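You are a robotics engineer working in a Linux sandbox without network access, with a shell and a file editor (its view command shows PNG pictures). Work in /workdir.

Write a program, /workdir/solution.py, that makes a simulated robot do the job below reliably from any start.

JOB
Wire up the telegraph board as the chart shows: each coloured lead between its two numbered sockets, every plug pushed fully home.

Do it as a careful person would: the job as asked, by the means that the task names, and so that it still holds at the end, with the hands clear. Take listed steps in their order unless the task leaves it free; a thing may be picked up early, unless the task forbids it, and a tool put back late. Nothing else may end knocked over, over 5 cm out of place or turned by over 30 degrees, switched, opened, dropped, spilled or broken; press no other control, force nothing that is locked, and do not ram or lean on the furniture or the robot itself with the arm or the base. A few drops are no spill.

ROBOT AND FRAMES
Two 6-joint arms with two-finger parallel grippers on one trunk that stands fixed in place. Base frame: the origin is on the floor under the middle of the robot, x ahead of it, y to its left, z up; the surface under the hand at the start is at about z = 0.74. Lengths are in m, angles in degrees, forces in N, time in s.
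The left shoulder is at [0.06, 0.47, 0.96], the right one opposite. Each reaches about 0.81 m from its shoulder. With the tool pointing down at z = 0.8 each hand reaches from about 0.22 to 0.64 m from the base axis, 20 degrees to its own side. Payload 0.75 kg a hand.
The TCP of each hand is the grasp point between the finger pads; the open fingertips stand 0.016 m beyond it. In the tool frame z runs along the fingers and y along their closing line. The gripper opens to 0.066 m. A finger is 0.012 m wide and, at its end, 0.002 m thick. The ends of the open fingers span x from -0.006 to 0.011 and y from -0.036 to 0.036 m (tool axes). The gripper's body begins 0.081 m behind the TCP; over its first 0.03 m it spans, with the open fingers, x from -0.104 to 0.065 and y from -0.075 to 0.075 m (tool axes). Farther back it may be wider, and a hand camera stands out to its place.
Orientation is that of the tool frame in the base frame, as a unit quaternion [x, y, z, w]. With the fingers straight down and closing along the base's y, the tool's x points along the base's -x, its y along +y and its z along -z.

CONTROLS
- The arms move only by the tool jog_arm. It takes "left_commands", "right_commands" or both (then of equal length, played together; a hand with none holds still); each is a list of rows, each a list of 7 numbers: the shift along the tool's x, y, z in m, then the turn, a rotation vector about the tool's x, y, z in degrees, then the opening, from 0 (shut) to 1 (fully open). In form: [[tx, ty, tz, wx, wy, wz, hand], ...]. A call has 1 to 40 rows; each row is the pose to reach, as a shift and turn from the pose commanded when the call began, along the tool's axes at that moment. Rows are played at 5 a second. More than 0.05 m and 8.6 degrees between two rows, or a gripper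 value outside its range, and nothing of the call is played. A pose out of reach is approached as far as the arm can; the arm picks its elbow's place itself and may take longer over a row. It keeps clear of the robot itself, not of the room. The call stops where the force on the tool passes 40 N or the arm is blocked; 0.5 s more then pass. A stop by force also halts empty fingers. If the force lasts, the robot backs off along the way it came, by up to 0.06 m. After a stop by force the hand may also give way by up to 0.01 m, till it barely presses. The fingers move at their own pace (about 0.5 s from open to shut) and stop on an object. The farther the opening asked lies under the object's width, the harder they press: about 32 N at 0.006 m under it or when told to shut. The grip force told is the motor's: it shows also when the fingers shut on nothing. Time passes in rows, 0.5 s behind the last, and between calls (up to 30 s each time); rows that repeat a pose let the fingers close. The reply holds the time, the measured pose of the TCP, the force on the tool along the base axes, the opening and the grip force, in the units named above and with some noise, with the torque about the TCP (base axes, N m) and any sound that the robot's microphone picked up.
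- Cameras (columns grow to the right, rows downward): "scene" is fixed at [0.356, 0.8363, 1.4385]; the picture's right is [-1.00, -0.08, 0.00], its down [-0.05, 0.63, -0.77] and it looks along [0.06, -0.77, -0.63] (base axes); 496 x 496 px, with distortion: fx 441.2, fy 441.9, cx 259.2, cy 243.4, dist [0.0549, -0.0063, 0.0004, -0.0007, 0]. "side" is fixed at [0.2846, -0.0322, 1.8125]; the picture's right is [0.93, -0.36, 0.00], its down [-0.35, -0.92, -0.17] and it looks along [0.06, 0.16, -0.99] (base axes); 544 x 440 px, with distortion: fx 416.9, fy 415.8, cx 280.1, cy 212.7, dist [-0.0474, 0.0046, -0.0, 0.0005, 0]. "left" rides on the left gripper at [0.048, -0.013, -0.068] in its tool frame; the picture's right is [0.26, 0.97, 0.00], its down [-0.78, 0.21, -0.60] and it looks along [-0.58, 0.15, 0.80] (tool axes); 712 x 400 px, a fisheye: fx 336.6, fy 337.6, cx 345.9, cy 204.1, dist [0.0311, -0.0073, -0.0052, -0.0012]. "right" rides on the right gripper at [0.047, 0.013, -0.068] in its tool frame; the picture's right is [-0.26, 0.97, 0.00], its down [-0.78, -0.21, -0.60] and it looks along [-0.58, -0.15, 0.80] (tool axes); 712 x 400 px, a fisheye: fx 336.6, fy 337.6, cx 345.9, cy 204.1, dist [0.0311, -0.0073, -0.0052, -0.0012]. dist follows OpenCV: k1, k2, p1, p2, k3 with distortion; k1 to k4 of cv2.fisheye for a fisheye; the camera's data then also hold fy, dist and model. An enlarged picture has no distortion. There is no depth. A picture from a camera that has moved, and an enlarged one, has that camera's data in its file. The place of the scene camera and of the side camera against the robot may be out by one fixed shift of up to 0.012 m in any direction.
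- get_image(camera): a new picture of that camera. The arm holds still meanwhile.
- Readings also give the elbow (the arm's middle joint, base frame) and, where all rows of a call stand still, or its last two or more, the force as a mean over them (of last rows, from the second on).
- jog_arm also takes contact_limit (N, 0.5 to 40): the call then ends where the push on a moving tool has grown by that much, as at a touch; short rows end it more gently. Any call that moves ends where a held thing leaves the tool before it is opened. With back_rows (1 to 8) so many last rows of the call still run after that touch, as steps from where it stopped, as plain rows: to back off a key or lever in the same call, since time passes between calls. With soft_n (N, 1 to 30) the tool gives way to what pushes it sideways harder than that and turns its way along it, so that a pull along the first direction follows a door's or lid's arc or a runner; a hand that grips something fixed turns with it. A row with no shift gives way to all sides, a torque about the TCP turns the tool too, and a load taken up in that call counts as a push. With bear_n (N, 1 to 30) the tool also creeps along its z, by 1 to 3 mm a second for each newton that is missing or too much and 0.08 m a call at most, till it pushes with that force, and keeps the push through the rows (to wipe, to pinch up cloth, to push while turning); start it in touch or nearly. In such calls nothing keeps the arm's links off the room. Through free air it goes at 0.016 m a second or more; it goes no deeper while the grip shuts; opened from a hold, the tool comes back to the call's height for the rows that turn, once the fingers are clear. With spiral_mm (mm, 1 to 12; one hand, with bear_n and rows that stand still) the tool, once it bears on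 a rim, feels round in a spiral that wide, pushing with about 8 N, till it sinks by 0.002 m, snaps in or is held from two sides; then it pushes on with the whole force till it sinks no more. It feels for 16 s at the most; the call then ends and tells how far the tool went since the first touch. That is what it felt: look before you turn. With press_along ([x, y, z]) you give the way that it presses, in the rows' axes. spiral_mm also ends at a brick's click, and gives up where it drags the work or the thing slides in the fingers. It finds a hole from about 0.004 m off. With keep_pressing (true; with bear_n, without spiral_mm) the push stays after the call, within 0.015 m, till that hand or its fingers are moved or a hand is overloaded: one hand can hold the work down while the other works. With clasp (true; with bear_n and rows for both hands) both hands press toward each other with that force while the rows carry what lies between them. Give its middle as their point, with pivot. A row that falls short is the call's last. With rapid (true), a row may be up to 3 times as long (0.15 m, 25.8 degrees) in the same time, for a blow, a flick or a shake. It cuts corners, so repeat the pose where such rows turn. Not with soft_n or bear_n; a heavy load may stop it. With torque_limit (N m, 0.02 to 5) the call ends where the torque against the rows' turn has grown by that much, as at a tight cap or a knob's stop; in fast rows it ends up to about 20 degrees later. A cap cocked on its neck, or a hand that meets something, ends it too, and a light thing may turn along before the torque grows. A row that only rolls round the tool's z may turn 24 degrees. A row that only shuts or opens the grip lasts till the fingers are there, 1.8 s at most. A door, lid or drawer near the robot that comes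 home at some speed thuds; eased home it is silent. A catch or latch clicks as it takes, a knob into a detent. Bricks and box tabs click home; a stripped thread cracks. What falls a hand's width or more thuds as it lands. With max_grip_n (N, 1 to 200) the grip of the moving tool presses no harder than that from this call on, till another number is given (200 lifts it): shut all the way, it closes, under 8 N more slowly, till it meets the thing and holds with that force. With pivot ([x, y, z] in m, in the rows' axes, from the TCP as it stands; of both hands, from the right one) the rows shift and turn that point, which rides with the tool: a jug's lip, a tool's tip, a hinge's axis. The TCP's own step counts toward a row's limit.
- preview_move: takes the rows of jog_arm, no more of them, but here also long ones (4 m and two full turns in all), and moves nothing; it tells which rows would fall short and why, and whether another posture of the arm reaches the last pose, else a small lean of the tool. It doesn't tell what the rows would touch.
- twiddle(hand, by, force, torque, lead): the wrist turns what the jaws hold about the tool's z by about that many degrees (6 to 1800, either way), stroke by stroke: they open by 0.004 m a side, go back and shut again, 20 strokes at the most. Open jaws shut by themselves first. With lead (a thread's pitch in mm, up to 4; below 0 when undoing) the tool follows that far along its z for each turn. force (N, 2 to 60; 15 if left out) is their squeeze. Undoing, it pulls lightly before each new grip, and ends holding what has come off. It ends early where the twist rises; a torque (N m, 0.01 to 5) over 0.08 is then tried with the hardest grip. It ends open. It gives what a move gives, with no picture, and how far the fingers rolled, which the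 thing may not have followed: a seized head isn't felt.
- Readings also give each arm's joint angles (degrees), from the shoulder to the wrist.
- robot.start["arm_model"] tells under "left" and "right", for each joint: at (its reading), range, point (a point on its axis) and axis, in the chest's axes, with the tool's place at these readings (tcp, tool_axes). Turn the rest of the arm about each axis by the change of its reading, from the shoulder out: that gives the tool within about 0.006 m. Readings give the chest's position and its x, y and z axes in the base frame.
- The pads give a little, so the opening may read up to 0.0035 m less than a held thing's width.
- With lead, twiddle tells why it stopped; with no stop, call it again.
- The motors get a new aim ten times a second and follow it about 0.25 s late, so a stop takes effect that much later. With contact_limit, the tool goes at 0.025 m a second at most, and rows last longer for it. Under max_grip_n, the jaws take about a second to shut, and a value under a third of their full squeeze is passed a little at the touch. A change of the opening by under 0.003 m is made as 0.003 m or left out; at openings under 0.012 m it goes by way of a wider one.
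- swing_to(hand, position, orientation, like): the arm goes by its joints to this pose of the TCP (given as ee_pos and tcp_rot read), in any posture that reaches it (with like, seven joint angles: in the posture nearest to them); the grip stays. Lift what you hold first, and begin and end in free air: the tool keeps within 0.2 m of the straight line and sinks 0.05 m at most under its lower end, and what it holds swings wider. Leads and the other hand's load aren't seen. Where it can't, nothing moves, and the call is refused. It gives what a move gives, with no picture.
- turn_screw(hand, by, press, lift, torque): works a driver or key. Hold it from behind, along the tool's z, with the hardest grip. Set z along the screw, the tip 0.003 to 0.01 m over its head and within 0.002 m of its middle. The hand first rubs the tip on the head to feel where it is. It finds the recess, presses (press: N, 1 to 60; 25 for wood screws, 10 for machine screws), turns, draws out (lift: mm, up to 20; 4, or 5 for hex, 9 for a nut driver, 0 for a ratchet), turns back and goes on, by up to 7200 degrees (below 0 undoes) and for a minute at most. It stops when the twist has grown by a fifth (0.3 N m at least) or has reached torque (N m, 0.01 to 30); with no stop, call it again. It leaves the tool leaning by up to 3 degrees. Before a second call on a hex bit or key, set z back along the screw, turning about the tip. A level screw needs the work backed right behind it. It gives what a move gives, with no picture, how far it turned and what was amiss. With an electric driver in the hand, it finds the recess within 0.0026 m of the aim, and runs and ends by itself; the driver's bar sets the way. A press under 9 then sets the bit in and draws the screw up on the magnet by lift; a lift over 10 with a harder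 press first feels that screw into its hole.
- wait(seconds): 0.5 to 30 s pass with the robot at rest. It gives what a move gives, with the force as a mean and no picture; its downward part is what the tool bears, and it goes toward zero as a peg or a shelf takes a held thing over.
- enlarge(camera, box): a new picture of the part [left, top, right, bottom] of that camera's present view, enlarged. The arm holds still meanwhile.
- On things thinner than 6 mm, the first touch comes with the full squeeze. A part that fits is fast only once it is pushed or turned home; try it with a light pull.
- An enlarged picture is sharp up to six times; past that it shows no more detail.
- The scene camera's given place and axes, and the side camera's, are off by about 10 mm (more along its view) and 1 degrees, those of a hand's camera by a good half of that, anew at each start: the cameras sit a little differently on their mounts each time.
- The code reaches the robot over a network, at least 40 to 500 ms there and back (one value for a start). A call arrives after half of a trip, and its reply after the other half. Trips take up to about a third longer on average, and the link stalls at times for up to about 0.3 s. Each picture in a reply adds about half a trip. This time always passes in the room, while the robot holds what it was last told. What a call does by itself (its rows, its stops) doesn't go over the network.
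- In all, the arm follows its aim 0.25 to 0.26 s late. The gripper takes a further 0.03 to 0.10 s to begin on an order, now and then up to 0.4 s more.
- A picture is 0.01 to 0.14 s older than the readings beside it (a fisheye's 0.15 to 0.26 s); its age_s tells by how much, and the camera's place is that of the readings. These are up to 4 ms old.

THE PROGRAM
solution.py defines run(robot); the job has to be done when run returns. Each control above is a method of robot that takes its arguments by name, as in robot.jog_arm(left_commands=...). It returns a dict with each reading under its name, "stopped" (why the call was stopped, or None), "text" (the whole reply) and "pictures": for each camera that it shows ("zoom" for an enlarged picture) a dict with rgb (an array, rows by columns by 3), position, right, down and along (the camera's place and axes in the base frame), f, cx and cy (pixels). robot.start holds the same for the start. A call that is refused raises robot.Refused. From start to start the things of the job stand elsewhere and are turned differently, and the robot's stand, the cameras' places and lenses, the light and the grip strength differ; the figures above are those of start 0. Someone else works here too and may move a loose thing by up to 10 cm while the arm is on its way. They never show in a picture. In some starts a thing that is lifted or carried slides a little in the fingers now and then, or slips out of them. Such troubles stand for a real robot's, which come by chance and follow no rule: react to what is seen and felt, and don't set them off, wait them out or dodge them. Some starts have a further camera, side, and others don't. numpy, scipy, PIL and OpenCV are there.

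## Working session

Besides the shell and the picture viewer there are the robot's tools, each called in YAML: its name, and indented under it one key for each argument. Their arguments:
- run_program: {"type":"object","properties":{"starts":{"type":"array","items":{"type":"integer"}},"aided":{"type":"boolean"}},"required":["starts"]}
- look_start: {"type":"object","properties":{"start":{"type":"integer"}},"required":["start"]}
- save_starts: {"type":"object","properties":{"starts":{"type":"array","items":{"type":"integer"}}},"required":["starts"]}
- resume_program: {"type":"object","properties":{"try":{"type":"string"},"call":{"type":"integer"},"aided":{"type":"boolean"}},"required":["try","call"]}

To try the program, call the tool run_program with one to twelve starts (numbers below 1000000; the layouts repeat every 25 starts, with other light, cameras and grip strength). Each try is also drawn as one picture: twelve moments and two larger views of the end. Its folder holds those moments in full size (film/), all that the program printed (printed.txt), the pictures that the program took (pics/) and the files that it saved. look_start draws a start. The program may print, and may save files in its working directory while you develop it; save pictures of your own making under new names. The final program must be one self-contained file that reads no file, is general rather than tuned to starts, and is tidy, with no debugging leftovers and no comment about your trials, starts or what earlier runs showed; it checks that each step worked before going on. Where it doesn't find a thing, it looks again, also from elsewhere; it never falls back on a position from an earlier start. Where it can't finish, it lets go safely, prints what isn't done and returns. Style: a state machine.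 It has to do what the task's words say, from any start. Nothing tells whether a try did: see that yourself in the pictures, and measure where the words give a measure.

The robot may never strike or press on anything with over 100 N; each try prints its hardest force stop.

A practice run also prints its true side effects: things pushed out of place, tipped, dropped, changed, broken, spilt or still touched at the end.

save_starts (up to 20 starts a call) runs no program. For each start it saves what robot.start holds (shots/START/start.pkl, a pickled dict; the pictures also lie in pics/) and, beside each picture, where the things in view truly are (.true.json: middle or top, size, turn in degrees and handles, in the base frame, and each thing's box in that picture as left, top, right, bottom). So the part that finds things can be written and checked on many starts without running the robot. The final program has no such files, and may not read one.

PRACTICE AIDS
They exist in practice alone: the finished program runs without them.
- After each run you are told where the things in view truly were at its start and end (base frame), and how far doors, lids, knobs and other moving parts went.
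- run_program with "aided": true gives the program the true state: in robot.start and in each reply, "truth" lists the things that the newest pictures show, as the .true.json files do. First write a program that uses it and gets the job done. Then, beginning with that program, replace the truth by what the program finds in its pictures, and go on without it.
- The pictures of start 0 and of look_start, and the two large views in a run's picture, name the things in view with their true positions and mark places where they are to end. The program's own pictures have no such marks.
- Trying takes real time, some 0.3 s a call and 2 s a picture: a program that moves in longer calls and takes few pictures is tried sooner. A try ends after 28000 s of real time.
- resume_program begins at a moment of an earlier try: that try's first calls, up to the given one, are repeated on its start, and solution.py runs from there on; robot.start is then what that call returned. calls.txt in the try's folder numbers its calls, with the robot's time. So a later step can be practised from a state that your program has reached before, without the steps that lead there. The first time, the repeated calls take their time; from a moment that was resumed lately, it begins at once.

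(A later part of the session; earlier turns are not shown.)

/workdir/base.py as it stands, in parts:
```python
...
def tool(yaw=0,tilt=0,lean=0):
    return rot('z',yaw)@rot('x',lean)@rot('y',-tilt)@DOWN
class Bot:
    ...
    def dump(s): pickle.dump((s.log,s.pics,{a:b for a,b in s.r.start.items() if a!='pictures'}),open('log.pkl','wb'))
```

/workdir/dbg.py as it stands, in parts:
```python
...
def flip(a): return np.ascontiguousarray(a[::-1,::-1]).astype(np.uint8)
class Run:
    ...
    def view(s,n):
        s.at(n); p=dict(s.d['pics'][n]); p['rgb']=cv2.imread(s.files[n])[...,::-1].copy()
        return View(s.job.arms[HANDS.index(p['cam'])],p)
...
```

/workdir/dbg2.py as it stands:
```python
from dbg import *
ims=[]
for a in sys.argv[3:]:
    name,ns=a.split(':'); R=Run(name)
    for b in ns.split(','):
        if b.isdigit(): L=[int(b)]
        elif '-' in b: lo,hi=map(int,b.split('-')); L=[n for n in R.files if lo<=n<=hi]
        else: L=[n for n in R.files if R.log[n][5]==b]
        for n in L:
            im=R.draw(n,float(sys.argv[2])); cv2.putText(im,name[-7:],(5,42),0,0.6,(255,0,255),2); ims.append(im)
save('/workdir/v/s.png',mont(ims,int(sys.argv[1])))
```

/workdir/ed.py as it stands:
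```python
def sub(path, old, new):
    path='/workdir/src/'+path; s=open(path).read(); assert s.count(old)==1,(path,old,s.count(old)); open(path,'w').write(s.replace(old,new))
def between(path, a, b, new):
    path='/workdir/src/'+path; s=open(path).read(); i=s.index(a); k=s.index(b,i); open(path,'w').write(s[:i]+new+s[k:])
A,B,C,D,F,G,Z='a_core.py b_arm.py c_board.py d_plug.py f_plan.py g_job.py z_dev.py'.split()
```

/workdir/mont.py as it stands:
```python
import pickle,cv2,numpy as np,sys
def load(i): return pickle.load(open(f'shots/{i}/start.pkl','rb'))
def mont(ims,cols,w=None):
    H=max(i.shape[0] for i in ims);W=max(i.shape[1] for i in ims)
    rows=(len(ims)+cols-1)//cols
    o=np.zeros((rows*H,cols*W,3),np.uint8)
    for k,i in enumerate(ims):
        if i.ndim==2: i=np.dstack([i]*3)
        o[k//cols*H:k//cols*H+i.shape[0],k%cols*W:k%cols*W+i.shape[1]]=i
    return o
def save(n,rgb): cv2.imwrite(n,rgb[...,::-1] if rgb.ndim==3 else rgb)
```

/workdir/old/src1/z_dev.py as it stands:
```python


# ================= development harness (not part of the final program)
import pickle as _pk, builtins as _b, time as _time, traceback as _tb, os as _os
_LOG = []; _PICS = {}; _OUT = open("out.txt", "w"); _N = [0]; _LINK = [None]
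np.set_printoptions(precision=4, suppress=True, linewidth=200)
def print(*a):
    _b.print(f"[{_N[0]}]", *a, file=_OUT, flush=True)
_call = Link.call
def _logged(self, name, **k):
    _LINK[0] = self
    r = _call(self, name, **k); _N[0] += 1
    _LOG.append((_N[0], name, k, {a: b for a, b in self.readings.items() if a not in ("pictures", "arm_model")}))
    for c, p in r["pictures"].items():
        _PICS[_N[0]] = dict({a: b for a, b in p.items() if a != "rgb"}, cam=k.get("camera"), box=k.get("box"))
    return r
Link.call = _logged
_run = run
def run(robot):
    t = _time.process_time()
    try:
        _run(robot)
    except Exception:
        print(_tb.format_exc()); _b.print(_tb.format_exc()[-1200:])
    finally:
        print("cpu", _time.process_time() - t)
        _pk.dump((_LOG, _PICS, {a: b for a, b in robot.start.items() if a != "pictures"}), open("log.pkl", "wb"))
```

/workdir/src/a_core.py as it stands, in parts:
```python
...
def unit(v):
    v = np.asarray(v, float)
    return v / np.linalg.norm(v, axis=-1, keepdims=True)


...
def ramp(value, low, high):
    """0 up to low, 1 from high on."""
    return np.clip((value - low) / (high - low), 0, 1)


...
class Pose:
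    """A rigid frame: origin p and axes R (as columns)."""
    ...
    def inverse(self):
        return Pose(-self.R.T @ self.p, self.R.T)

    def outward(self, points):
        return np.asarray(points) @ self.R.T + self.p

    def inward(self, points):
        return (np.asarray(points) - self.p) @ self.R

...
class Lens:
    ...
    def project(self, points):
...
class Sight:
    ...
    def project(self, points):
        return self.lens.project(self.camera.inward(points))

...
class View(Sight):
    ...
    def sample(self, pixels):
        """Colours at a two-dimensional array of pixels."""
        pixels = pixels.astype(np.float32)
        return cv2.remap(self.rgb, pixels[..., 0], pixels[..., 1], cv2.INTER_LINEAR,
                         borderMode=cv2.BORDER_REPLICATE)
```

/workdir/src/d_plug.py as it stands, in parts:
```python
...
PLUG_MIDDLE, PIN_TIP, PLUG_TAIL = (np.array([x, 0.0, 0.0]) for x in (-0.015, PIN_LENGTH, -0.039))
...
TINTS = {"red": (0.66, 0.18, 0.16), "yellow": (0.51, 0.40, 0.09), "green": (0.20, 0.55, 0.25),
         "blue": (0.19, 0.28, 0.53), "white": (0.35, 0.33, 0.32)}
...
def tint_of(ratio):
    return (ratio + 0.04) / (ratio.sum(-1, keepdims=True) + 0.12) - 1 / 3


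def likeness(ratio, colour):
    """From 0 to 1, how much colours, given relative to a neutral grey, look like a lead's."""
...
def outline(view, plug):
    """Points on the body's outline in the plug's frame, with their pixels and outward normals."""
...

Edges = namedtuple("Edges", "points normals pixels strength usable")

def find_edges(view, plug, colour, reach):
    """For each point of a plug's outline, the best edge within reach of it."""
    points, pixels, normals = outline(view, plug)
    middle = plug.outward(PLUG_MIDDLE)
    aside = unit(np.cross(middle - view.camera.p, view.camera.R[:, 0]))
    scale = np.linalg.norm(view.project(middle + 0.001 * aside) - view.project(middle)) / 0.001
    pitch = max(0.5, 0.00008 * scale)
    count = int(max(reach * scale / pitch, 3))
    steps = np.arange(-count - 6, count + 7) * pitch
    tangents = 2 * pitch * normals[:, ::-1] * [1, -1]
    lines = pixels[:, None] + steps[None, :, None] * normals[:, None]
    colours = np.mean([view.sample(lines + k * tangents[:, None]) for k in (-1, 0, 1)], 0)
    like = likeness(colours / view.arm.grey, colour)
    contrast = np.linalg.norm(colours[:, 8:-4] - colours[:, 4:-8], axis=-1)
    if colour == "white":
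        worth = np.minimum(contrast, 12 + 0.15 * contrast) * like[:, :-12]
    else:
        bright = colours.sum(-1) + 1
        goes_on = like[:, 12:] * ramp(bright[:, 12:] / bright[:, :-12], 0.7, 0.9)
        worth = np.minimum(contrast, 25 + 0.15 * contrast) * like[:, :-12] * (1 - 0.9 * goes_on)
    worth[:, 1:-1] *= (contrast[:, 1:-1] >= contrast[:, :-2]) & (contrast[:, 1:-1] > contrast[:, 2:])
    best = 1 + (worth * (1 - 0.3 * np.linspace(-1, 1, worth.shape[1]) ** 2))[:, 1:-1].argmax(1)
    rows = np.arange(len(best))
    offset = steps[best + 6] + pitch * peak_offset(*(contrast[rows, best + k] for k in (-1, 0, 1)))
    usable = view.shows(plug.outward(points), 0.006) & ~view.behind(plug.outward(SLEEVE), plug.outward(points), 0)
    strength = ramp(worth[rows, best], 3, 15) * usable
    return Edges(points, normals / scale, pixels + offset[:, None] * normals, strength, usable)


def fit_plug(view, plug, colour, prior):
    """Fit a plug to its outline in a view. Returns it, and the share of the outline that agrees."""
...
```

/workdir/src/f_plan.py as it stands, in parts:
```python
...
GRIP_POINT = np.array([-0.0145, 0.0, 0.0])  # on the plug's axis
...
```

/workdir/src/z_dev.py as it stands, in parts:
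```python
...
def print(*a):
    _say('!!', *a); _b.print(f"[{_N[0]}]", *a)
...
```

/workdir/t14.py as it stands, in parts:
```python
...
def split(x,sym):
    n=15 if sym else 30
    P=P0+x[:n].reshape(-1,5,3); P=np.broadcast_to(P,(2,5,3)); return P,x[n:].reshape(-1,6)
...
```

View /workdir/v/s.png

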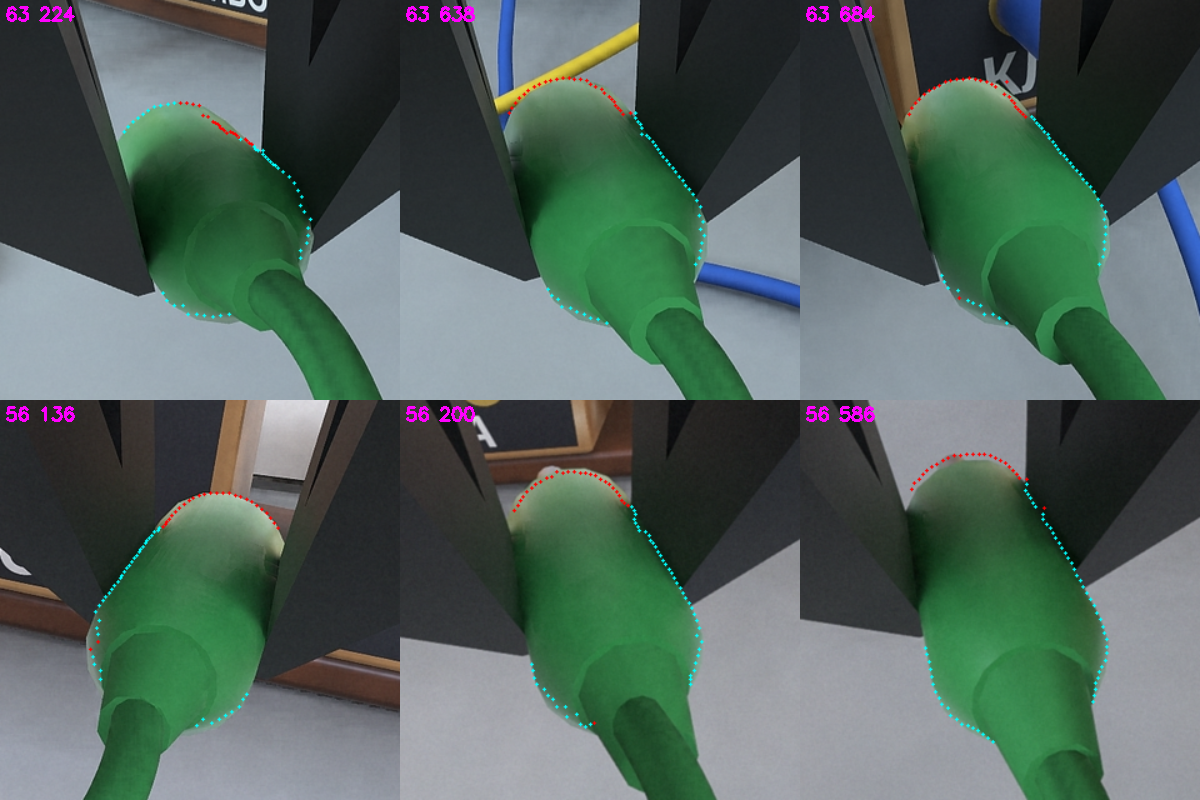

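```bash
cd /workdir && cp -r src old/src_029 && cat > e1.py <<'EOF'
from ed import *
sub(D, '''    steps = np.arange(-count - 6, count + 7) * pitch
''', '''    steps = np.arange(-count - 6 - int(GLARE_DEPTH * scale / pitch), count + 7) * pitch
''')
sub(D, '''    like = likeness(colours / view.arm.grey, colour)
    contrast = np.linalg.norm(colours[:, 8:-4] - colours[:, 4:-8], axis=-1)
    if colour == "white":
        worth = np.minimum(contrast, 12 + 0.15 * contrast) * like[:, :-12]
    else:
        bright = colours.sum(-1) + 1
        goes_on = like[:, 12:] * ramp(bright[:, 12:] / bright[:, :-12], 0.7, 0.9)
        worth = np.minimum(contrast, 25 + 0.15 * contrast) * like[:, :-12] * (1 - 0.9 * goes_on)
''', '''    like = likeness(colours / view.arm.grey, colour)
    # Glare washes the colour out toward the outline, so it counts as going on while it changes smoothly.
    rough = np.cumsum(0.5 * ramp(np.linalg.norm(colours - np.roll(colours, 4, 1), axis=-1), 15, 30) + 0.008, 1)
    inside = np.maximum(np.maximum.accumulate(like + rough, 1) - rough, 0)
    steps, colours, like, inside = steps[-2 * count - 13:], *(a[:, -2 * count - 13:] for a in (colours, like, inside))
    contrast = np.linalg.norm(colours[:, 8:-4] - colours[:, 4:-8], axis=-1)
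    if colour == "white":
        worth = np.minimum(contrast, 12 + 0.15 * contrast) * like[:, :-12]
    else:
        bright = colours.sum(-1) + 1
        goes_on = like[:, 12:] * ramp(bright[:, 12:] / bright[:, :-12], 0.7, 0.9)
        worth = np.minimum(contrast, 25 + 0.15 * contrast) * inside[:, :-12] * (1 - 0.9 * goes_on)
''')
sub(D, '''Edges = namedtuple(''', '''GLARE_DEPTH = 0.006
Edges = namedtuple(''')
EOF
python3 e1.py; cat > t47.py <<'EOF'
from dbg import *
import multiprocessing as mp
def one(name):
    R=Run(name); out=[]
    for n,notes in R.notes.items():
        pl=[x for x in notes if x[0]=='between_pads']
        if not pl or n not in R.files or pl[0][1]=='white' and 'all' not in sys.argv: continue
        v=R.view(n); colour=pl[0][1]; held=v.tool.inverse()@Pose(*pl[0][2]); fits=[]
        def between_pads(plug):
            now = v.tool.inverse() @ plug
            shift = now.outward(GRIP_POINT) - expected.outward(GRIP_POINT)
            return [*(shift / [0.002, 0.0003, 0.002]), *(expected.R.T @ now.R[:, 0])[1:] / [0.01, 0.05]]
        for slide in (0, 0.005, -0.005, 0.01, -0.01, 0.015):
            expected = held @ Pose([slide, 0, 0], np.eye(3))
            fits.append(fit_plug(v, v.tool @ expected, colour, between_pads))
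            if fits[-1][1] > 0.86: break
        P,ag=max(fits,key=lambda f:f[1]); o=max(pl,key=lambda x:x[4]); O=Pose(*o[3])
        out.append((name,n,colour,float(o[4]),float(ag),1000*O.inward(P.outward(PIN_TIP))-1000*PIN_TIP,len(fits),np.degrees(np.arcsin((v.tool.inverse()@P).R[2,0]))))
    return out
names=[d.split('/')[-1] for a in sys.argv[1:] if a!='all' for d in sorted(glob.glob(f'/workdir/runs/{a}*'))]
with mp.Pool(2) as p: res=sum(p.map(one,names),[])
pickle.dump(res,open('/tmp/t47.pkl','wb'))
for c in TINTS:
    r=[x for x in res if x[2]==c]
    if not r: continue
    a=np.array([x[3:5] for x in r]); d=np.array([x[5] for x in r]); g=a[:,0]>0.9
    print(c,len(r),'old<.66/.86',(a[:,0]<.66).sum(),(a[:,0]<.86).sum(),'new',(a[:,1]<.66).sum(),(a[:,1]<.86).sum(),'d rms',np.round(np.sqrt((d[g]**2).mean(0)),2).tolist())
for x in res:
    if x[4]<0.8 or np.abs(x[5]).max()>0.8: print(x[0][-7:],x[1],x[2],f'{x[3]:.2f}->{x[4]:.2f}',x[5],x[6],f'p{x[7]:.0f}')
EOF
time python3 t47.py 029 025
```

```text
red 51 old<.66/.86 1 7 new 1 6 d rms [0.02, 0.01, 0.03]
yellow 55 old<.66/.86 0 5 new 0 5 d rms [0.04, 0.02, 0.06]
green 87 old<.66/.86 25 50 new 10 40 d rms [0.07, 0.04, 0.11]
blue 60 old<.66/.86 0 9 new 0 7 d rms [0.06, 0.01, 0.05]
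start53 138 green 0.71->0.78 [-0.2 -0.  -0.2] 6 p36
start56 136 green 0.57->0.67 [-3.4 -0.3  0.1] 6 p37
start56 200 green 0.57->0.64 [-1.5  0.2  0.4] 6 p36
start56 230 green 0.66->0.67 [ 0. -0. -0.] 6 p30
start56 282 blue 0.82->0.85 [-0.9  0.1  0.1] 6 p22
start56 366 blue 0.80->0.78 [-0.1  0.   0.2] 6 p22
start56 586 green 0.66->0.67 [ 1.4 -0.2 -0.8] 6 p30
start56 609 green 0.55->0.78 [-0.2  0.  -0.2] 6 p50
start56 836 green 0.47->0.53 [ 0.3 -0.   0.2] 6 p39
start56 862 green 0.51->0.53 [0. 0. 0.] 6 p41
start56 907 green 0.50->0.59 [ 1.5 -0.2 -0.4] 6 p42
start56 932 green 0.60->0.62 [-2.2  0.2  0.2] 6 p43
start56 1022 green 0.62->0.62 [ 0.1  0.  -0.6] 6 p23
start56 1048 green 0.51->0.56 [-0.1  0.   0.1] 6 p33
start56 1097 green 0.61->0.76 [ 1.6 -0.1 -0.9] 6 p22
start57 134 green 0.77->0.78 [ 1.   0.1 -0.2] 6 p28
start59 180 green 0.82->0.87 [ 0.9 -0.1 -0.4] 1 p22
start63 224 green 0.65->0.79 [-0.1  0.  -0. ] 6 p44
start63 250 green 0.67->0.70 [-0.9  0.1  0.2] 6 p29
start63 304 blue 0.81->0.88 [-0.9  0.1  0.1] 1 p29
start63 444 yellow 0.72->0.77 [-0.  -0.   0.1] 6 p44
start63 448 yellow 0.70->0.70 [-0.  0.  0.] 6 p46
start63 576 red 0.83->0.86 [-1.9 -0.   0.7] 2 p19
start63 638 green 0.58->0.60 [-0.1  0.   0. ] 6 p34
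start63 684 green 0.58->0.81 [-1.3  0.1 -0.5] 6 p35
start63 812 green 0.53->0.71 [ 0.1  0.  -0.9] 6 p35
start63 834 green 0.60->0.69 [-0.9  0.1 -0.1] 6 p36
start63 877 green 0.63->0.74 [-0.1 -0.  -1.1] 6 p36
start63 949 green 0.58->0.62 [-0.2 -0.  -1.3] 6 p32
start63 1014 green 0.63->0.73 [-0.1 -0.  -0.1] 6 p36
start63 1056 green 0.61->0.77 [-1.2  0.  -0.8] 6 p37
start63 1083 green 0.62->0.75 [-1.2  0.  -0.3] 6 p36
start68 273 blue 0.79->0.78 [-0.2  0.   0.1] 6 p24
start68 438 red 0.81->0.81 [ 0.9  0.2 -0.4] 6 p23
start68 478 red 0.31->0.45 [-1.8 -0.2  1.3] 6 p18
start29 128 green 0.75->0.90 [ 1.2  0.3 -0.7] 1 p36
start29 197 green 0.68->0.68 [-0. -0. -0.] 6 p29
start29 224 green 0.63->0.63 [-0.1  0.   0.1] 6 p29
start29 267 blue 0.86->0.86 [-0.9  0.1  0.1] 1 p23
start33 202 green 0.80->0.86 [ 0.9  0.1 -0.2] 1 p29
start33 276 green 0.74->0.79 [-0.5 -0.   0.2] 6 p36
start38 217 green 0.54->0.70 [1.7 0.2 0.6] 6 p43
start38 245 green 0.86->0.86 [-0.8 -0.1  0.1] 1 p23
start38 311 green 0.67->0.79 [-0.2 -0.1  0. ] 6 p36
start38 327 green 0.89->0.84 [-1.5  0.1  0.4] 6 p35
start38 402 blue 0.70->0.77 [-0.   0.  -0.2] 6 p25
start38 546 yellow 0.88->0.93 [-3.8 -0.4  0.7] 1 p39
start38 681 red 0.83->0.81 [-2.5 -0.2  1.7] 6 p23
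start43 241 blue 0.76->0.72 [-1.8  0.2 -1.3] 6 p45
real	0m34.245s
user	1m3.226s
sys	0m0.710s
```

```bash
cd /workdir && cat > t46.py <<'EOF'
from dbg import *
ims=[]
def refit(R,n):
    pl=[x for x in R.notes[n] if x[0]=='between_pads']
    v=R.view(n); colour=pl[0][1]; held=v.tool.inverse()@Pose(*pl[0][2]); fits=[]
    def between_pads(plug):
        now = v.tool.inverse() @ plug
        shift = now.outward(GRIP_POINT) - expected.outward(GRIP_POINT)
        return [*(shift / [0.002, 0.0003, 0.002]), *(expected.R.T @ now.R[:, 0])[1:] / [0.01, 0.05]]
    for slide in (0, 0.005, -0.005, 0.01, -0.01, 0.015):
        expected = held @ Pose([slide, 0, 0], np.eye(3))
        fits.append(fit_plug(v, v.tool @ expected, colour, between_pads))
        if fits[-1][1] > 0.86: break
    return v,colour,*max(fits,key=lambda f:f[1])
for a in sys.argv[1:]:
    name,ns=a.split(':'); R=Run(name)
    for n in map(int,ns.split(',')):
        v,colour,P,ag=refit(R,n); e=find_edges(v,P,colour,0.0006)
        im=v.rgb.astype(np.uint8).copy()
        px=v.project(P.outward(e.points))
        for q,p,s,u in zip(e.pixels,px,e.strength,e.usable):
            if u: cv2.circle(im,tuple(int(round(c)) for c in q),1,(0,255,255) if s>0.2 else (255,0,0),-1)
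        for p in px[::3]: im[int(round(p[1])),int(round(p[0]))]=(255,0,255)
        c=px.mean(0).astype(int); im=im[max(c[1]-160,0):c[1]+160,max(c[0]-160,0):c[0]+160]
        im=flip(cv2.resize(im,(400,400))); cv2.putText(im,f'{name[-2:]} {n} {ag:.2f}',(5,20),0,0.6,(255,0,255),2); ims.append(im)
save('/workdir/v/s.png',mont(ims,3))
EOF
python3 t46.py 029_start63:638,949,812 029_start56:200,586,1048
```

```text
(no output)
```

View /workdir/v/s.png

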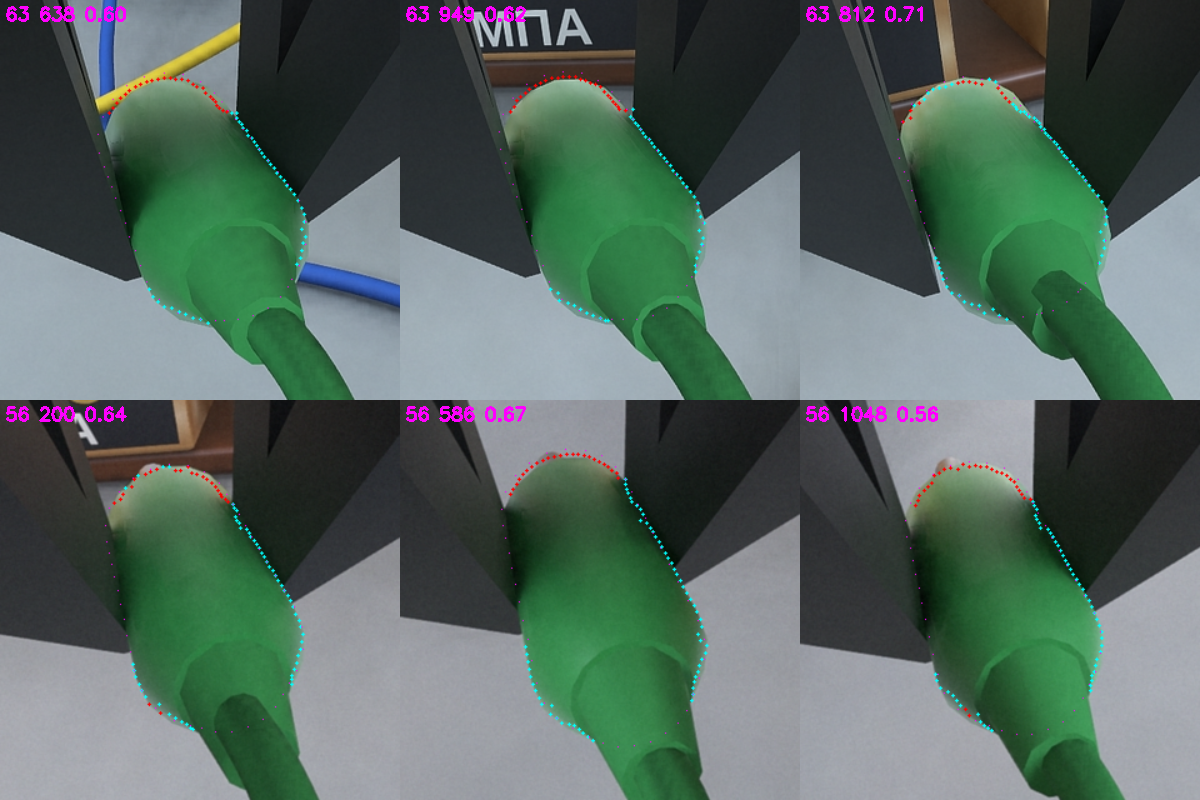

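```bash
cd /workdir && cat > t48.py <<'EOF'
import sys; sys.argv=sys.argv[:1]
exec(open('t46.py').read().split("for a in sys.argv")[0])
for name,n in (('029_start63',949),('029_start56',1048),('029_start56',586)):
    R=Run(name); v,colour,P,ag=refit(R,n)
    pts,px,nr=outline(v,P); k=np.argmax(px[:,1])
    s=np.arange(-110,12,6); c=v.sample((px[k]+s[:,None]*nr[k])[None])[0]
    r=c/v.arm.grey; t=tint_of(r); own=np.array(TINTS[colour])-1/3
    print(name,n); print(c.astype(int).T); print((t@unit(own)/np.linalg.norm(own)*100).astype(int)); print((likeness(r,colour)*100).astype(int))
EOF
python3 t48.py
```

```text
029_start63 949
[[ 42  41  41  42  42  46  49  55  60  64  67  71  77  84  95 111 132 149  66  63  58]
 [123 123 121 120 116 115 115 115 116 115 115 115 119 127 139 153 169 184  46  45  46]
 [ 66  66  65  64  64  64  67  72  74  76  79  80  85  92 103 120 141 161  36  36  39]]
[ 85  86  86  84  81  75  68  59  53  48  44  39  35  34  31  25  18  14 -22 -19 -13]
[100 100 100 100 100 100 100  98  83  71  61  47  39  35  28  12   0   0   0   0   0]
029_start56 1048
[[ 41  37  40  45  49  52  53  56  58  65  68  75  80  88  96 111 124 145 165 168 170]
 [ 98  92  91  92  95  94  89  88  88  95  95 105 111 117 126 141 154 170 179 172 173]
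 [ 51  48  50  53  56  58  58  58  59  63  67  74  79  86  95 110 125 141 168 178 180]]
[79 80 73 65 60 55 49 44 41 39 34 34 33 30 28 24 22 17  7  0  0]
[100 100 100 100 100  87  73  60  52  48  35  36  34  25  20  10   5   0   0   0   0]
029_start56 586
[[ 38  44  43  40  41  42  42  45  48  48  52  57  63  67  73  79  92  99 148 151 148]
 [105 104  98  91  87  83  80  81  82  79  81  85  89  95 100 105 116 120 152 153 153]
 [ 56  57  57  51  50  49  47  51  53  51  54  59  63  67  72  77  88  98 158 160 160]]
[83 75 69 71 66 60 58 52 48 46 41 37 34 34 32 29 24 19  0  0  0]
[100 100 100 100 100 100  95  81  71  65  54  44  36  37  30  20   5   0   0   0   0]
```

```bash
cd /workdir && cat > e1.py <<'EOF'
from ed import *
sub(D, "axis=-1), 15, 30) + 0.008, 1)", "axis=-1), 22, 40) + 0.002, 1)")
sub(D, "GLARE_DEPTH = 0.006", "GLARE_DEPTH = 0.009")
EOF
python3 e1.py; python3 t47.py 029 025 | cut -c1-90;  python3 t46.py 029_start63:638,949,812 029_start56:200,586,1048
```

```text
red 51 old<.66/.86 1 7 new 1 4 d rms [0.06, 0.02, 0.05]
yellow 55 old<.66/.86 0 5 new 0 4 d rms [0.11, 0.02, 0.1]
green 87 old<.66/.86 25 50 new 0 4 d rms [0.23, 0.06, 0.18]
blue 60 old<.66/.86 0 9 new 1 3 d rms [0.07, 0.02, 0.06]
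start56 230 green 0.66->0.89 [ 1.3 -0.3 -1.6] 1 p31
start56 282 blue 0.82->0.91 [-0.9  0.1  0. ] 1 p22
start56 366 blue 0.80->0.79 [-0.3  0.   0.3] 6 p22
start56 586 green 0.66->0.90 [ 1.3 -0.2 -2.4] 3 p32
start56 609 green 0.55->0.93 [-0.3 -0.   2.1] 1 p46
start56 836 green 0.47->0.84 [-0.7 -0.1 -0.9] 6 p40
start56 862 green 0.51->0.82 [-0.1 -0.1 -2.7] 6 p44
start56 1022 green 0.62->0.93 [ 0.4 -0.1 -1.8] 1 p25
start56 1048 green 0.51->0.90 [-1.3  0.1 -0.1] 3 p34
start57 134 green 0.77->0.95 [ 1.   0.1 -0.2] 1 p28
start57 177 green 0.94->0.93 [ 0.8 -0.2 -0.4] 1 p21
start59 180 green 0.82->0.92 [ 0.9 -0.1 -0.4] 1 p22
start59 215 green 0.85->0.95 [-1.   0.2  0.1] 1 p29
start63 250 green 0.67->0.97 [-0.1 -0.2 -1. ] 1 p30
start63 304 blue 0.81->0.88 [-0.9  0.1  0.1] 1 p29
start63 444 yellow 0.72->0.75 [-0.3 -0.   0.3] 6 p43
start63 448 yellow 0.70->0.71 [-0.4 -0.1  0.3] 6 p45
start63 479 yellow 0.83->0.83 [-1.4 -0.1  0.3] 6 p45
start63 540 red 0.84->0.87 [ 1.7  0.1 -0.1] 1 p23
start63 576 red 0.83->0.93 [-2.9 -0.   1.1] 1 p19
start63 638 green 0.58->0.94 [ 0.8 -0.3 -1.2] 1 p35
start63 812 green 0.53->0.95 [-0.2 -0.1 -0.9] 1 p35
start63 877 green 0.63->0.91 [-0.2 -0.1 -1.1] 1 p36
start63 949 green 0.58->0.87 [-0.6 -0.2 -2.3] 1 p33
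start63 1056 green 0.61->0.99 [-0.3 -0.2 -0.8] 1 p36
start68 273 blue 0.79->0.80 [-2.8  0.1  2.5] 6 p22
start68 438 red 0.81->0.83 [ 0.8  0.1 -0.2] 6 p23
start68 478 red 0.31->0.41 [-1.5 -0.2  1.5] 6 p18
start29 128 green 0.75->0.99 [ 1.2  0.3 -0.9] 1 p37
start29 197 green 0.68->0.85 [ 1.2 -0.4 -1.7] 6 p30
start29 224 green 0.63->0.90 [-0.3 -0.2 -1.7] 1 p31
start29 267 blue 0.86->0.92 [-0.9  0.1  0.1] 1 p23
start33 202 green 0.80->0.95 [ 0.9  0.1 -0.2] 1 p29
start33 324 blue 0.88->0.88 [-1.   0.1  0.6] 1 p19
start38 217 green 0.54->0.92 [1.2 0.3 0.4] 1 p43
start38 327 green 0.89->0.90 [-1.8  0.1  0.7] 3 p35
start38 402 blue 0.70->0.57 [-4.4  0.   2.8] 6 p20
start38 546 yellow 0.88->0.93 [-4.4 -0.4  0.9] 1 p38
start38 681 red 0.83->0.91 [-0.8 -0.   1. ] 2 p22
start43 142 green 0.82->0.90 [ 1.  -0.2  0.1] 1 p30
start43 181 green 0.79->0.92 [ 0.8 -0.2 -0.5] 1 p22
start43 185 green 0.82->0.93 [-1.   0.2  0.3] 1 p23
start43 241 blue 0.76->0.88 [-0.3 -0.1 -1.2] 1 p44
start46 257 blue 0.87->0.89 [-1.2  0.2  0.2] 1 p24
```

View /workdir/v/s.png

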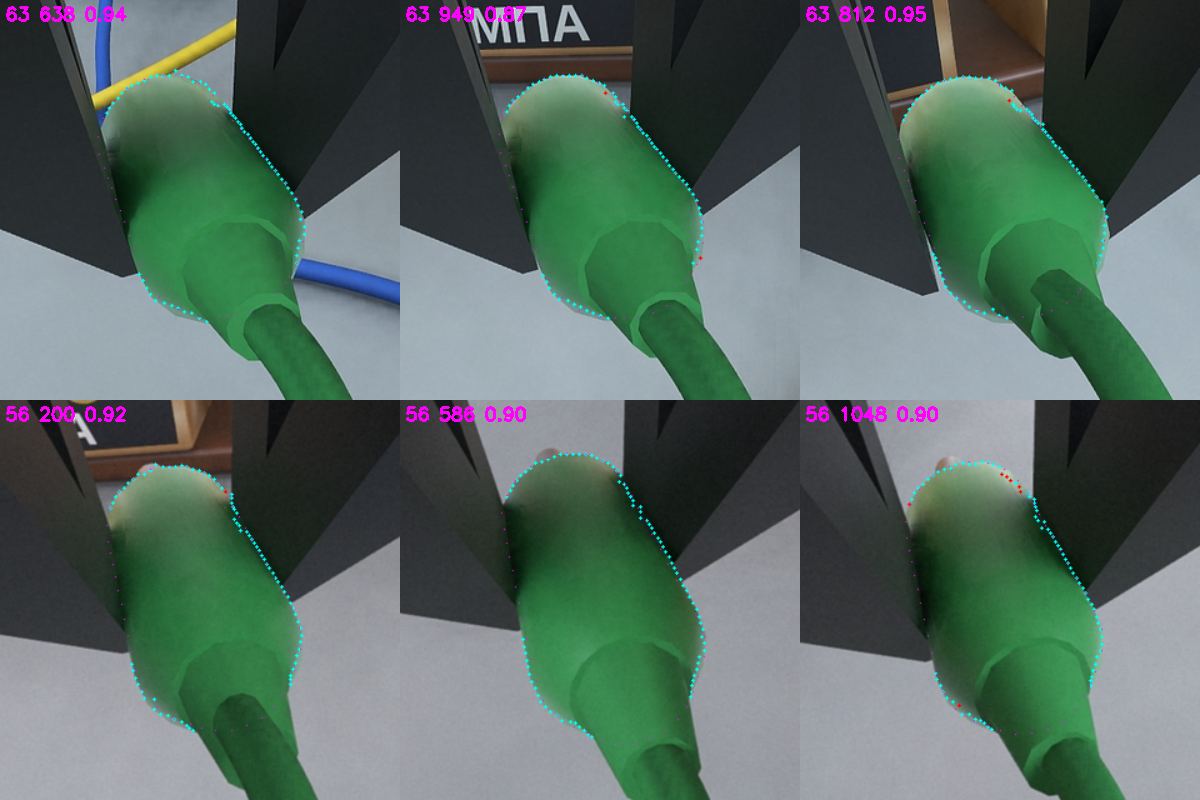

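```bash
cd /workdir && python3 t46.py 025_start38:402,546 029_start68:273 029_start56:366 029_start63:576,448
```

```text
(no output)
```

View /workdir/v/s.png

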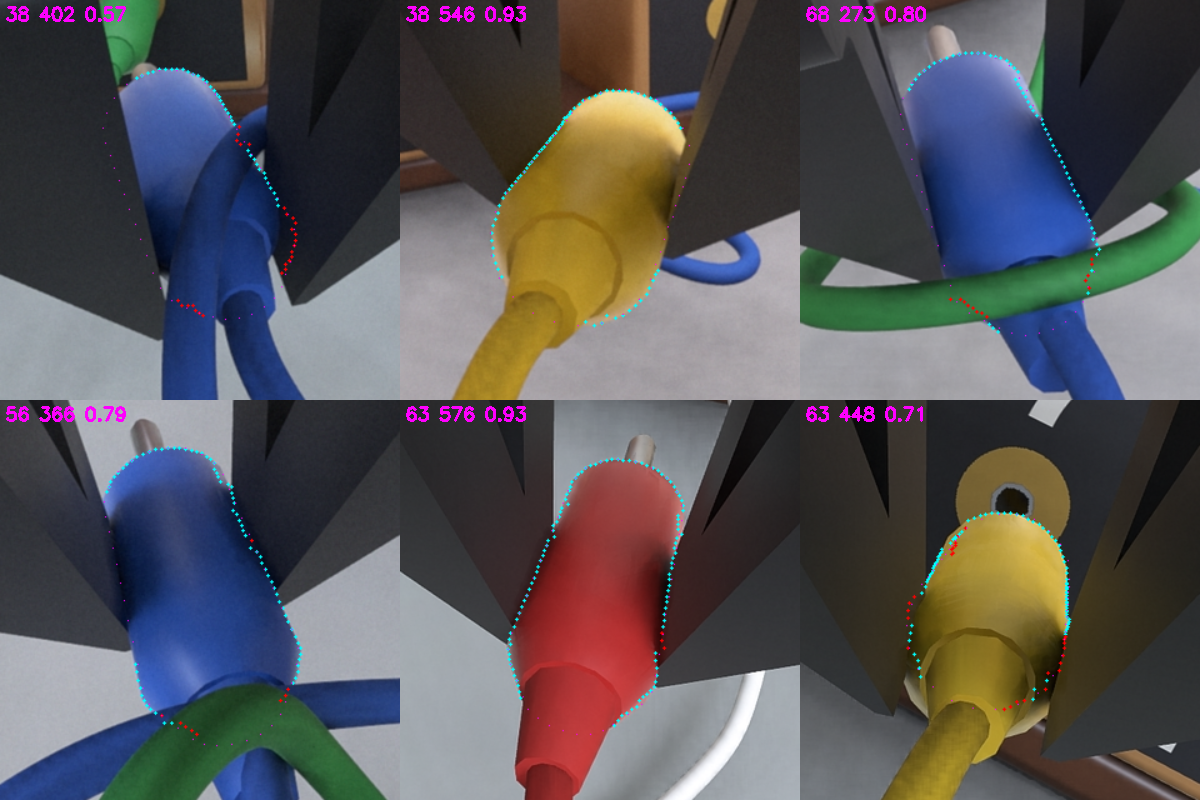

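```bash
cd /workdir && awk -F'[][]' '$2>=420 && $2<=530' runs/029_start63/out.txt | cut -c1-200; echo; awk -F'[][]' '$2>=255 && $2<=420' runs/029_start59/out.txt | cut -c1-170; echo;  awk -F'[][]' '$2>=395 && $2<=530' runs/029_start68/out.txt | cut -c1-170
```

```text
[427]   push 4 IN snap n 7 6 ring [0.  0.1 0.4] entry [-0.8 -0.5  0.1] idle 6.0 3.6/11 4.4/10 8.4/15 8.8/15 9.8/20 13.3/16 14.2/27 
[430]   gap 4 -0.0 [-0.9 -0.6] ag 0.92 ring None
[434] pick_up yellow l (35, 0, 0) [411.  93. 749.] h-18 -> 7 cost 1.9
[442]   grasp ('body', np.float64(-0.0205)) w 0.012 off [-1.3 -0.9 15.7] plug dz 4.1 open 27.8
[444]   hold [-0.2 15.2] p45.5 -> [-7.2 21.9] p44.2 ag 0.72/6
[448]   hold [-7.2 21.9] p44.2 -> [-10.5  25.6] p46.2 ag 0.70/6
[454]   push 7 IN SILENT n 4 1 ring [ 0.   0.1 -0.4] entry [-2.2  0.4  2.4] idle -1.0 -2.4/4 5.6/5 
[457]   gap 7 None None ag 0.27 ring None
[465] !! confirm: the plug has left socket 7
[465] recover
[469] pick_up yellow l (35, 0, 0) [509.   4. 748.] h-39 -> 7 cost 1.9
[477]   grasp ('body', np.float64(-0.0145)) w 0.0117 off [ 2.7 -0.5 12.5] plug dz 3.2 open 28.1
[479]   hold [ 3.7 11.9] p45.2 -> [ 4.  12.9] p45.5 ag 0.83/6
[482]   hold [ 4.  12.9] p45.5 -> [ 4.4 12.4] p45.0 ag 0.81/6
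[498]   push 7 IN snap n 9 6 ring [ 0.   0.1 -0.3] entry [-1.   0.3  0.4] idle 5.0 6.3/7 8.7/10 9.0/12 10.1/8 12.1/11 14.6/16 14.6/18 
[501]   gap 7 -0.6 [-0.4 -0.9] ag 0.99 ring [-0.   0.1  0. ]
[503] pick_up red l (22, 0, 0) [429. 152. 748.] h60 -> 2 cost 0.0
[513]   grasp ('pin', 0.012) w 0.0021 off [28.1  0.3  1.4] plug dz -0.2 open 13.8
[514] draw_free
[520] lay_down red l (22, 0, 0) [429. 153. 748.] h61 -> [456. 116. 749.] h0 cost 0.1
[530] pick_up red l (22, 0, 0) [450. 113. 748.] h-33 -> 5 cost 0.0

[261]   hold [ 4.7 10.5] p22.9 -> [ 4.6 10.6] p23.0 ag 1.00/1
[276]   push 9 IN snap n 7 7 ring [0.  0.  0.1] entry [ 0.8  0.6 -0.4] idle 6.0 4.3/10 5.6/7 7.1/11 9.0/12 10.9/20 11.8/21 15.1/17 15.2/27 
[279]   gap 9 -0.1 [-0.2 -0.4] ag 0.96 ring [-0.  -0.2  0.1]
[283] pick_up blue r (22, 0, 0) [413. -55. 745.] h35 -> [373.  24. 745.] h0 cost 0.3
[290]   grasp ('body', np.float64(-0.0145)) w 0.012 off [ 3.9  0.5 11.9] plug dz 0.0 open 27.8
[292]   hold [ 4.6 11.4] p22.1 -> [ 5.2 10.8] p22.4 ag 0.86/1
[292] lay_down blue r (22, 0, 0) [414. -53. 745.] h33 -> [373.  24. 745.] h0 cost 0.3
[298] !! lay_down: the right arm did not get there: stopped in row 4 (right hand): the arm was blocked; the commanded pose is now the measured one
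[298] recover
[301] pick_up blue l (22, -10, 0) [401.  11. 744.] h52 -> 6 cost 1.7
[313]   grasp ('body', np.float64(-0.0145)) w 0.0122 off [ 3.2 -0.1 14.7] plug dz 0.6 open 28.1
[315]   hold [ 3.4 14.4] p22.1 -> [ 3.1 14. ] p23.2 ag 0.91/1
[319]   hold [ 3.1 14. ] p23.2 -> [ 2.9 14.1] p23.4 ag 1.00/1
[336]   push 6 IN snap n 8 8 ring [ 0.   0.5 -0.1] entry [-1.7 -0.3  0.4] idle 7.0 3.1/11 6.2/6 6.6/12 8.6/20 8.9/20 9.4/16 12.1/16 15.1/21 15.0/32 
[339]   gap 6 -0.1 [-0.5 -0.7] ag 1.0 ring None
[347] pick_up yellow l (18, 0, 0) [441. 404. 745.] h-15 -> 4 cost 1.3
[358]   grasp ('body', np.float64(-0.0145)) w 0.012 off [-0.9  1.1 11.4] plug dz 0.9 open 27.8
[360]   hold [-0.5 11.1] p19.8 -> [-1.3 12.6] p19.5 ag 0.86/6
[360] !! pick_up: another cord is caught on the plug
[360] recover
[363] lay_down yellow l (18, 0, 0) [395. 409. 808.] h-14 -> [432. 185. 745.] h0 cost 0.6
[364] !! lay_down: the left arm did not get there: stopped in row 8 (left hand): the arm was blocked; the commanded pose is now the measured one
[364] recover
[367] lay_down yellow l (18, 0, 0) [412. 285. 806.] h8 -> [432. 185. 745.] h0 cost 0.4
[381] !! find_plug: the left arm did not get there: stopped in row 5 (left hand): the force on the tool passed its limit at 47 N (the readings are from after the stop); t
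[381] recover
[383] !! find_plug: the left arm did not get there: stopped in row 2 (left hand): the force on the tool passed its limit at 48 N (the readings are from after the stop); t
[383] recover
[384] !! recover: the left arm did not get there: stopped in row 4 (left hand): the force on the tool passed its limit at 40 N (the readings are from after the stop); the
[384] recover
[385] !! recover: the left arm did not get there: stopped in row 4 (left hand): the force on the tool passed its limit at 48 N (the readings are from after the stop); the
[385] recover
[388] pick_up red l (18, 0, 0) [451. 216. 744.] h-30 -> 5 cost 0.1
[395]   grasp ('body', np.float64(-0.0145)) w 0.012 off [ 3.2 -0.1 11.5] plug dz 0.2 open 27.8
[397]   hold [ 4.7 11.4] p18.5 -> [ 3.8 11.1] p19.3 ag 0.95/1
[397] draw_free
[406]   hold [ 3.8 11.1] p19.3 -> [ 3.8 10.9] p19.4 ag 0.99/1

[396]   push 7 IN snap n 6 7 ring [ 0.  -0.  -0.4] entry [-0.4 -0.1 -1.1] idle 7.0 0.5/14 0.9/7 1.2/17 9.0/5 9.3/18 13.2/23 14.6/22 14.7/19 
[399]   gap 7 -0.4 [-1.  -0.2] ag 0.99 ring [-0.   0.1  0.1]
[401] pick_up red l (18, 0, 0) [455. 189. 747.] h-27 -> 5 cost 0.1
[410]   grasp ('body', np.float64(-0.0145)) w 0.0117 off [ 7.7 -2.2 13.3] plug dz -0.2 open 27.9
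[412]   hold [ 8.7 12.7] p19.1 -> [ 5.9 12.5] p18.8 ag 0.88/2
[412] !! pick_up: another cord is caught on the plug
[412] recover
[415] lay_down red l (18, 0, 0) [408. 212. 818.] h-26 -> [426. 102. 747.] h0 cost 0.4
[427] pick_up red l (22, 0, 0) [427. 104. 746.] h-17 -> 5 cost 0.0
[436]   grasp ('body', np.float64(-0.0145)) w 0.0117 off [ 3.8  0.2 12. ] plug dz -0.3 open 27.9
[438]   hold [ 5.8 11.9] p23.1 -> [ 5.4 10.7] p23.8 ag 0.81/6
[438] draw_free
[448]   hold [ 5.4 10.7] p23.8 -> [ 5.3 10.7] p24.1 ag 1.00/1
[462]   push 5 IN snap n 8 5 ring [-0.  -0.  -0.2] entry [0.2 1.4 0.4] idle 7.0 6.4/10 7.1/11 8.8/12 10.0/15 13.9/16 14.1/30 
[465]   gap 5 0.2 [0.3 0.2] ag 1.0 ring [-0.   0.   0.2]
[467] pick_up red l (18, 10, 0) [382. 316. 747.] h-20 -> 2 cost 1.7
[476]   grasp ('body', np.float64(-0.0145)) w 0.0117 off [ 7.4 -2.  13.7] plug dz -0.9 open 18.9
[478] !! pick_up: the plug does not sit in the fingers as it should
[478] recover
[481] lay_down red l (18, 10, 0) [318. 330. 811.] h-20 -> [426. 162. 747.] h0 cost 1.8
[492] pick_up red l (22, 0, 0) [424. 161. 747.] h-2 -> 2 cost 0.0
[499]   grasp ('body', np.float64(-0.0145)) w 0.0123 off [ 5.1 -0.7 10. ] plug dz 4.2 open 27.9
[501]   hold [6.2 9.3] p45.0 -> [5.7 7.8] p44.8 ag 0.94/1
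[501] !! insert: a pose is out of the left arm's reach
[501] recover
[504] lay_down red l (22, 0, 0) [351. 157. 803.] h2 -> [366.  82. 747.] h2 cost 0.2
[516] pick_up red l (22, 0, 0) [360.  86. 747.] h-7 -> 2 cost 0.0
[525]   grasp ('body', np.float64(-0.0145)) w 0.0117 off [ 3.8  1.3 12.3] plug dz -1.1 open 28.2
[527]   hold [ 6.  11.8] p23.0 -> [4.9 9.9] p26.0 ag 0.96/1
[530]   hold [4.9 9.9] p26.0 -> [5.1 9.3] p27.5 ag 0.97/1
```

```bash
cd /workdir && python3 dbg2.py 4 0.45 029_start59:285-292,340-390 2>&1 | tail -3; cat tr.py | head -20; python3 tr.py 029_start59 360-387 | cut -c1-170
```

```text
from dbg import *
R=Run(sys.argv[1])
for a in sys.argv[2:]:
    lo,hi=map(int,a.split('-'))
    m=max(n for n in R.notes if n<=lo and R.notes[n][-1][0]=='ring'); R.at(m); v=R.view(m); arm=v.arm
    held=squeezed(v.tool.inverse()@Pose(*R.notes[m][0][3])); ring=R.notes[m][-1]; sock=Pose(*(ring[3] or ring[2]))
    for n in range(lo,hi+1):
        R.at(n); l=R.log[n]; rows=l[2].get(arm.hand+'_commands')
        P=sock.inverse()@arm.pose@held
        print(n,l[5],1000*P.outward(PIN_TIP),'ax',np.degrees(P.R[1:,0]),'cmd',rows and 1000*(sock.R.T@arm.pose.R@np.array(rows[-1][:3])),'F',arm.reading('ft_force'),round(float(np.linalg.norm(arm.reading('ft_force')))),'T',arm.reading('ft_torque'),arm.width,l[4] or '')
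    print(np.degrees(arm.q))
360 measure_hold [-71.9 316.7  24.6] ax [-14.6  -4.8] cmd None F [1.4, 1.1, -6.9] 7 T [-0.07, -0.14, 0.02] 0.012 
361 relax [-71.8 316.8  24.8] ax [-14.6  -4.8] cmd [0. 0. 0.] F [1.7, 0.6, -7.3] 8 T [-0.05, -0.17, 0.07] 0.012 
362 move [-93.1 316.9  25.8] ax [-14.6  -4.8] cmd [-25.2   1.9  -3. ] F [10.9, -0.7, -5.7] 12 T [0.04, 0.17, -0.12] 0.0118 
363 move [-121.9  323.8   28.3] ax [-14.7  -4.7] cmd [-31.   11.9  -5.2] F [5.6, -0.9, 0.7] 6 T [0.0, 0.17, -0.07] 0.0118 
364 move [-55.8 206.7  11.2] ax [ 7.1 -6.7] cmd [ 107.2 -204.3  -23.5] F [6.2, -3.8, -3.5] 8 T [0.16, 0.09, -0.02] 0.012 
365 relax [-56.6 207.1  11. ] ax [ 7.1 -6.7] cmd [0. 0. 0.] F [7.3, -3.5, -2.9] 9 T [0.18, 0.1, 0.01] 0.012 
366 move [-76.4 211.5  14.2] ax [ 7.2 -6.6] cmd [-21.9   2.    2.1] F [7.3, -3.6, -3.1] 9 T [0.09, 0.17, 0.09] 0.012 
367 move [-104.8  209.2   25.2] ax [ 7.5 -6.1] cmd [-30.7  -2.   10.3] F [7.9, -1.6, -5.0] 9 T [0.03, 0.06, 0.07] 0.012 
368 move [-67.8 134.1  25.4] ax [ 3.  -5.4] cmd [  11.9 -102.9   -3.8] F [-3.8, 16.4, -1.6] 17 T [-0.01, -0.08, -0.01] 0.012 
369 move [-79.2 111.1 -15.4] ax [ 0.8 -5.5] cmd [-16.7 -21.3 -44.5] F [0.6, 13.9, 3.5] 14 T [0.23, 0.14, 0.16] 0.012 
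370 nudge [-80.9 106.5 -15.9] ax [ 0.3 -5.3] cmd [-2.4 -1.6 -1.6] F [0.0, 14.7, 3.7] 15 T [0.21, 0.17, 0.16] 0.012 
371 nudge [-80.3 103.5 -15. ] ax [-0.  -4.9] cmd [-2.8 -0.2 -1.8] F [5.5, 11.2, 2.5] 13 T [0.24, 0.16, 0.13] 0.012 
372 nudge [-81.9 103.9 -17. ] ax [-0.1 -4.8] cmd [-2.5  1.4 -1.7] F [8.3, 8.8, 2.0] 12 T [0.24, 0.14, 0.1] 0.012 
373 nudge [-81.7 103.2 -20.3] ax [-0.5 -4.5] cmd [-0.   1.4 -6.4] F [7.6, 8.7, 4.1] 12 T [0.25, 0.15, 0.11] 0.012 
374 nudge [-81.3 102.8 -25.6] ax [-0.9 -4.4] cmd [ 0.5  1.7 -6.2] F [7.8, 10.3, 4.8] 14 T [0.27, 0.13, 0.1] 0.012 
375 nudge [-80.8 103.4 -31.7] ax [-1.1 -4.5] cmd [ 1.2  1.7 -5.9] F [8.4, 10.1, 5.0] 14 T [0.3, 0.15, 0.07] 0.012 
376 nudge [-80.5 103.6 -34.2] ax [-1.4 -4.5] cmd [ 1.1  1.1 -3.2] F [8.6, 9.4, 6.2] 14 T [0.31, 0.19, 0.03] 0.012 
377 nudge [-80.3 103.6 -34.2] ax [-1.4 -4.4] cmd [ 0.4  0.8 -0.8] F [5.8, 9.6, 8.9] 14 T [0.35, 0.16, 0.04] 0.012 
378 relax [-79.5 101.8 -33.7] ax [-2.7 -4.2] cmd [ 0.7 -7.2  5.2] F [6.0, 12.1, 4.1] 14 T [0.29, -0.01, -0.08] 0.012 
379 set_fingers [-82.2  95.7 -33.1] ax [-3.7 -3.8] cmd [0. 0. 0.] F [8.1, 7.3, 3.3] 11 T [0.32, 0.1, -0.01] 0.0276 
380 move [-89.9  97.6   3.7] ax [-4.7 -3.1] cmd [-18.4  -9.1  46.2] F [14.6, 5.4, -7.0] 17 T [-0.02, -0.19, -0.25] 0.0278 
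381 move [-86.4 120.5  61.5] ax [ -4.7 -17.7] cmd [-15.8 -37.3 118.6] F [7.4, 1.8, -4.5] 9 T [-0.19, 0.1, -0.25] 0.066 
382 move [-83.7 132.   73.5] ax [ -4.3 -19.4] cmd [-3.6 -7.8 45.6] F [21.5, -1.7, -28.2] 36 T [-1.05, -0.33, -0.6] 0.066 
383 move [-74.8 142.3  75.8] ax [ -4.1 -19.8] cmd [-55.9 -52.6  33. ] F [7.8, 0.2, -7.8] 11 T [-0.41, 0.05, -0.27] 0.066 
384 move [-67.5 154.6  81.4] ax [ -5.3 -21.2] cmd [-2.6 -8.6 45.7] F [6.6, 0.5, -11.1] 13 T [-0.57, 0.0, -0.34] 0.0655 
385 move [-65.2 153.7  98.4] ax [ -5.7 -21.9] cmd [-2.  -8.9 45.7] F [0.7, 0.4, 3.0] 3 T [0.02, 0.13, 0.03] 0.066 
386 move [-67.8 149.8 128.7] ax [ -5.4 -22.6] cmd [-1.7 -9.2 45.7] F [1.2, -0.3, -4.4] 5 T [-0.14, -0.15, 0.02] 0.066 
387 move [-94.4 162.7 105.1] ax [ -0.6 -27.4] cmd [-28.3   9.3 -21.4] F [8.8, -4.3, 0.1] 10 T [0.14, 0.17, -0.05] 0.066 
[29.8 21.7 89.5  6.8 73.2 29.6]
```

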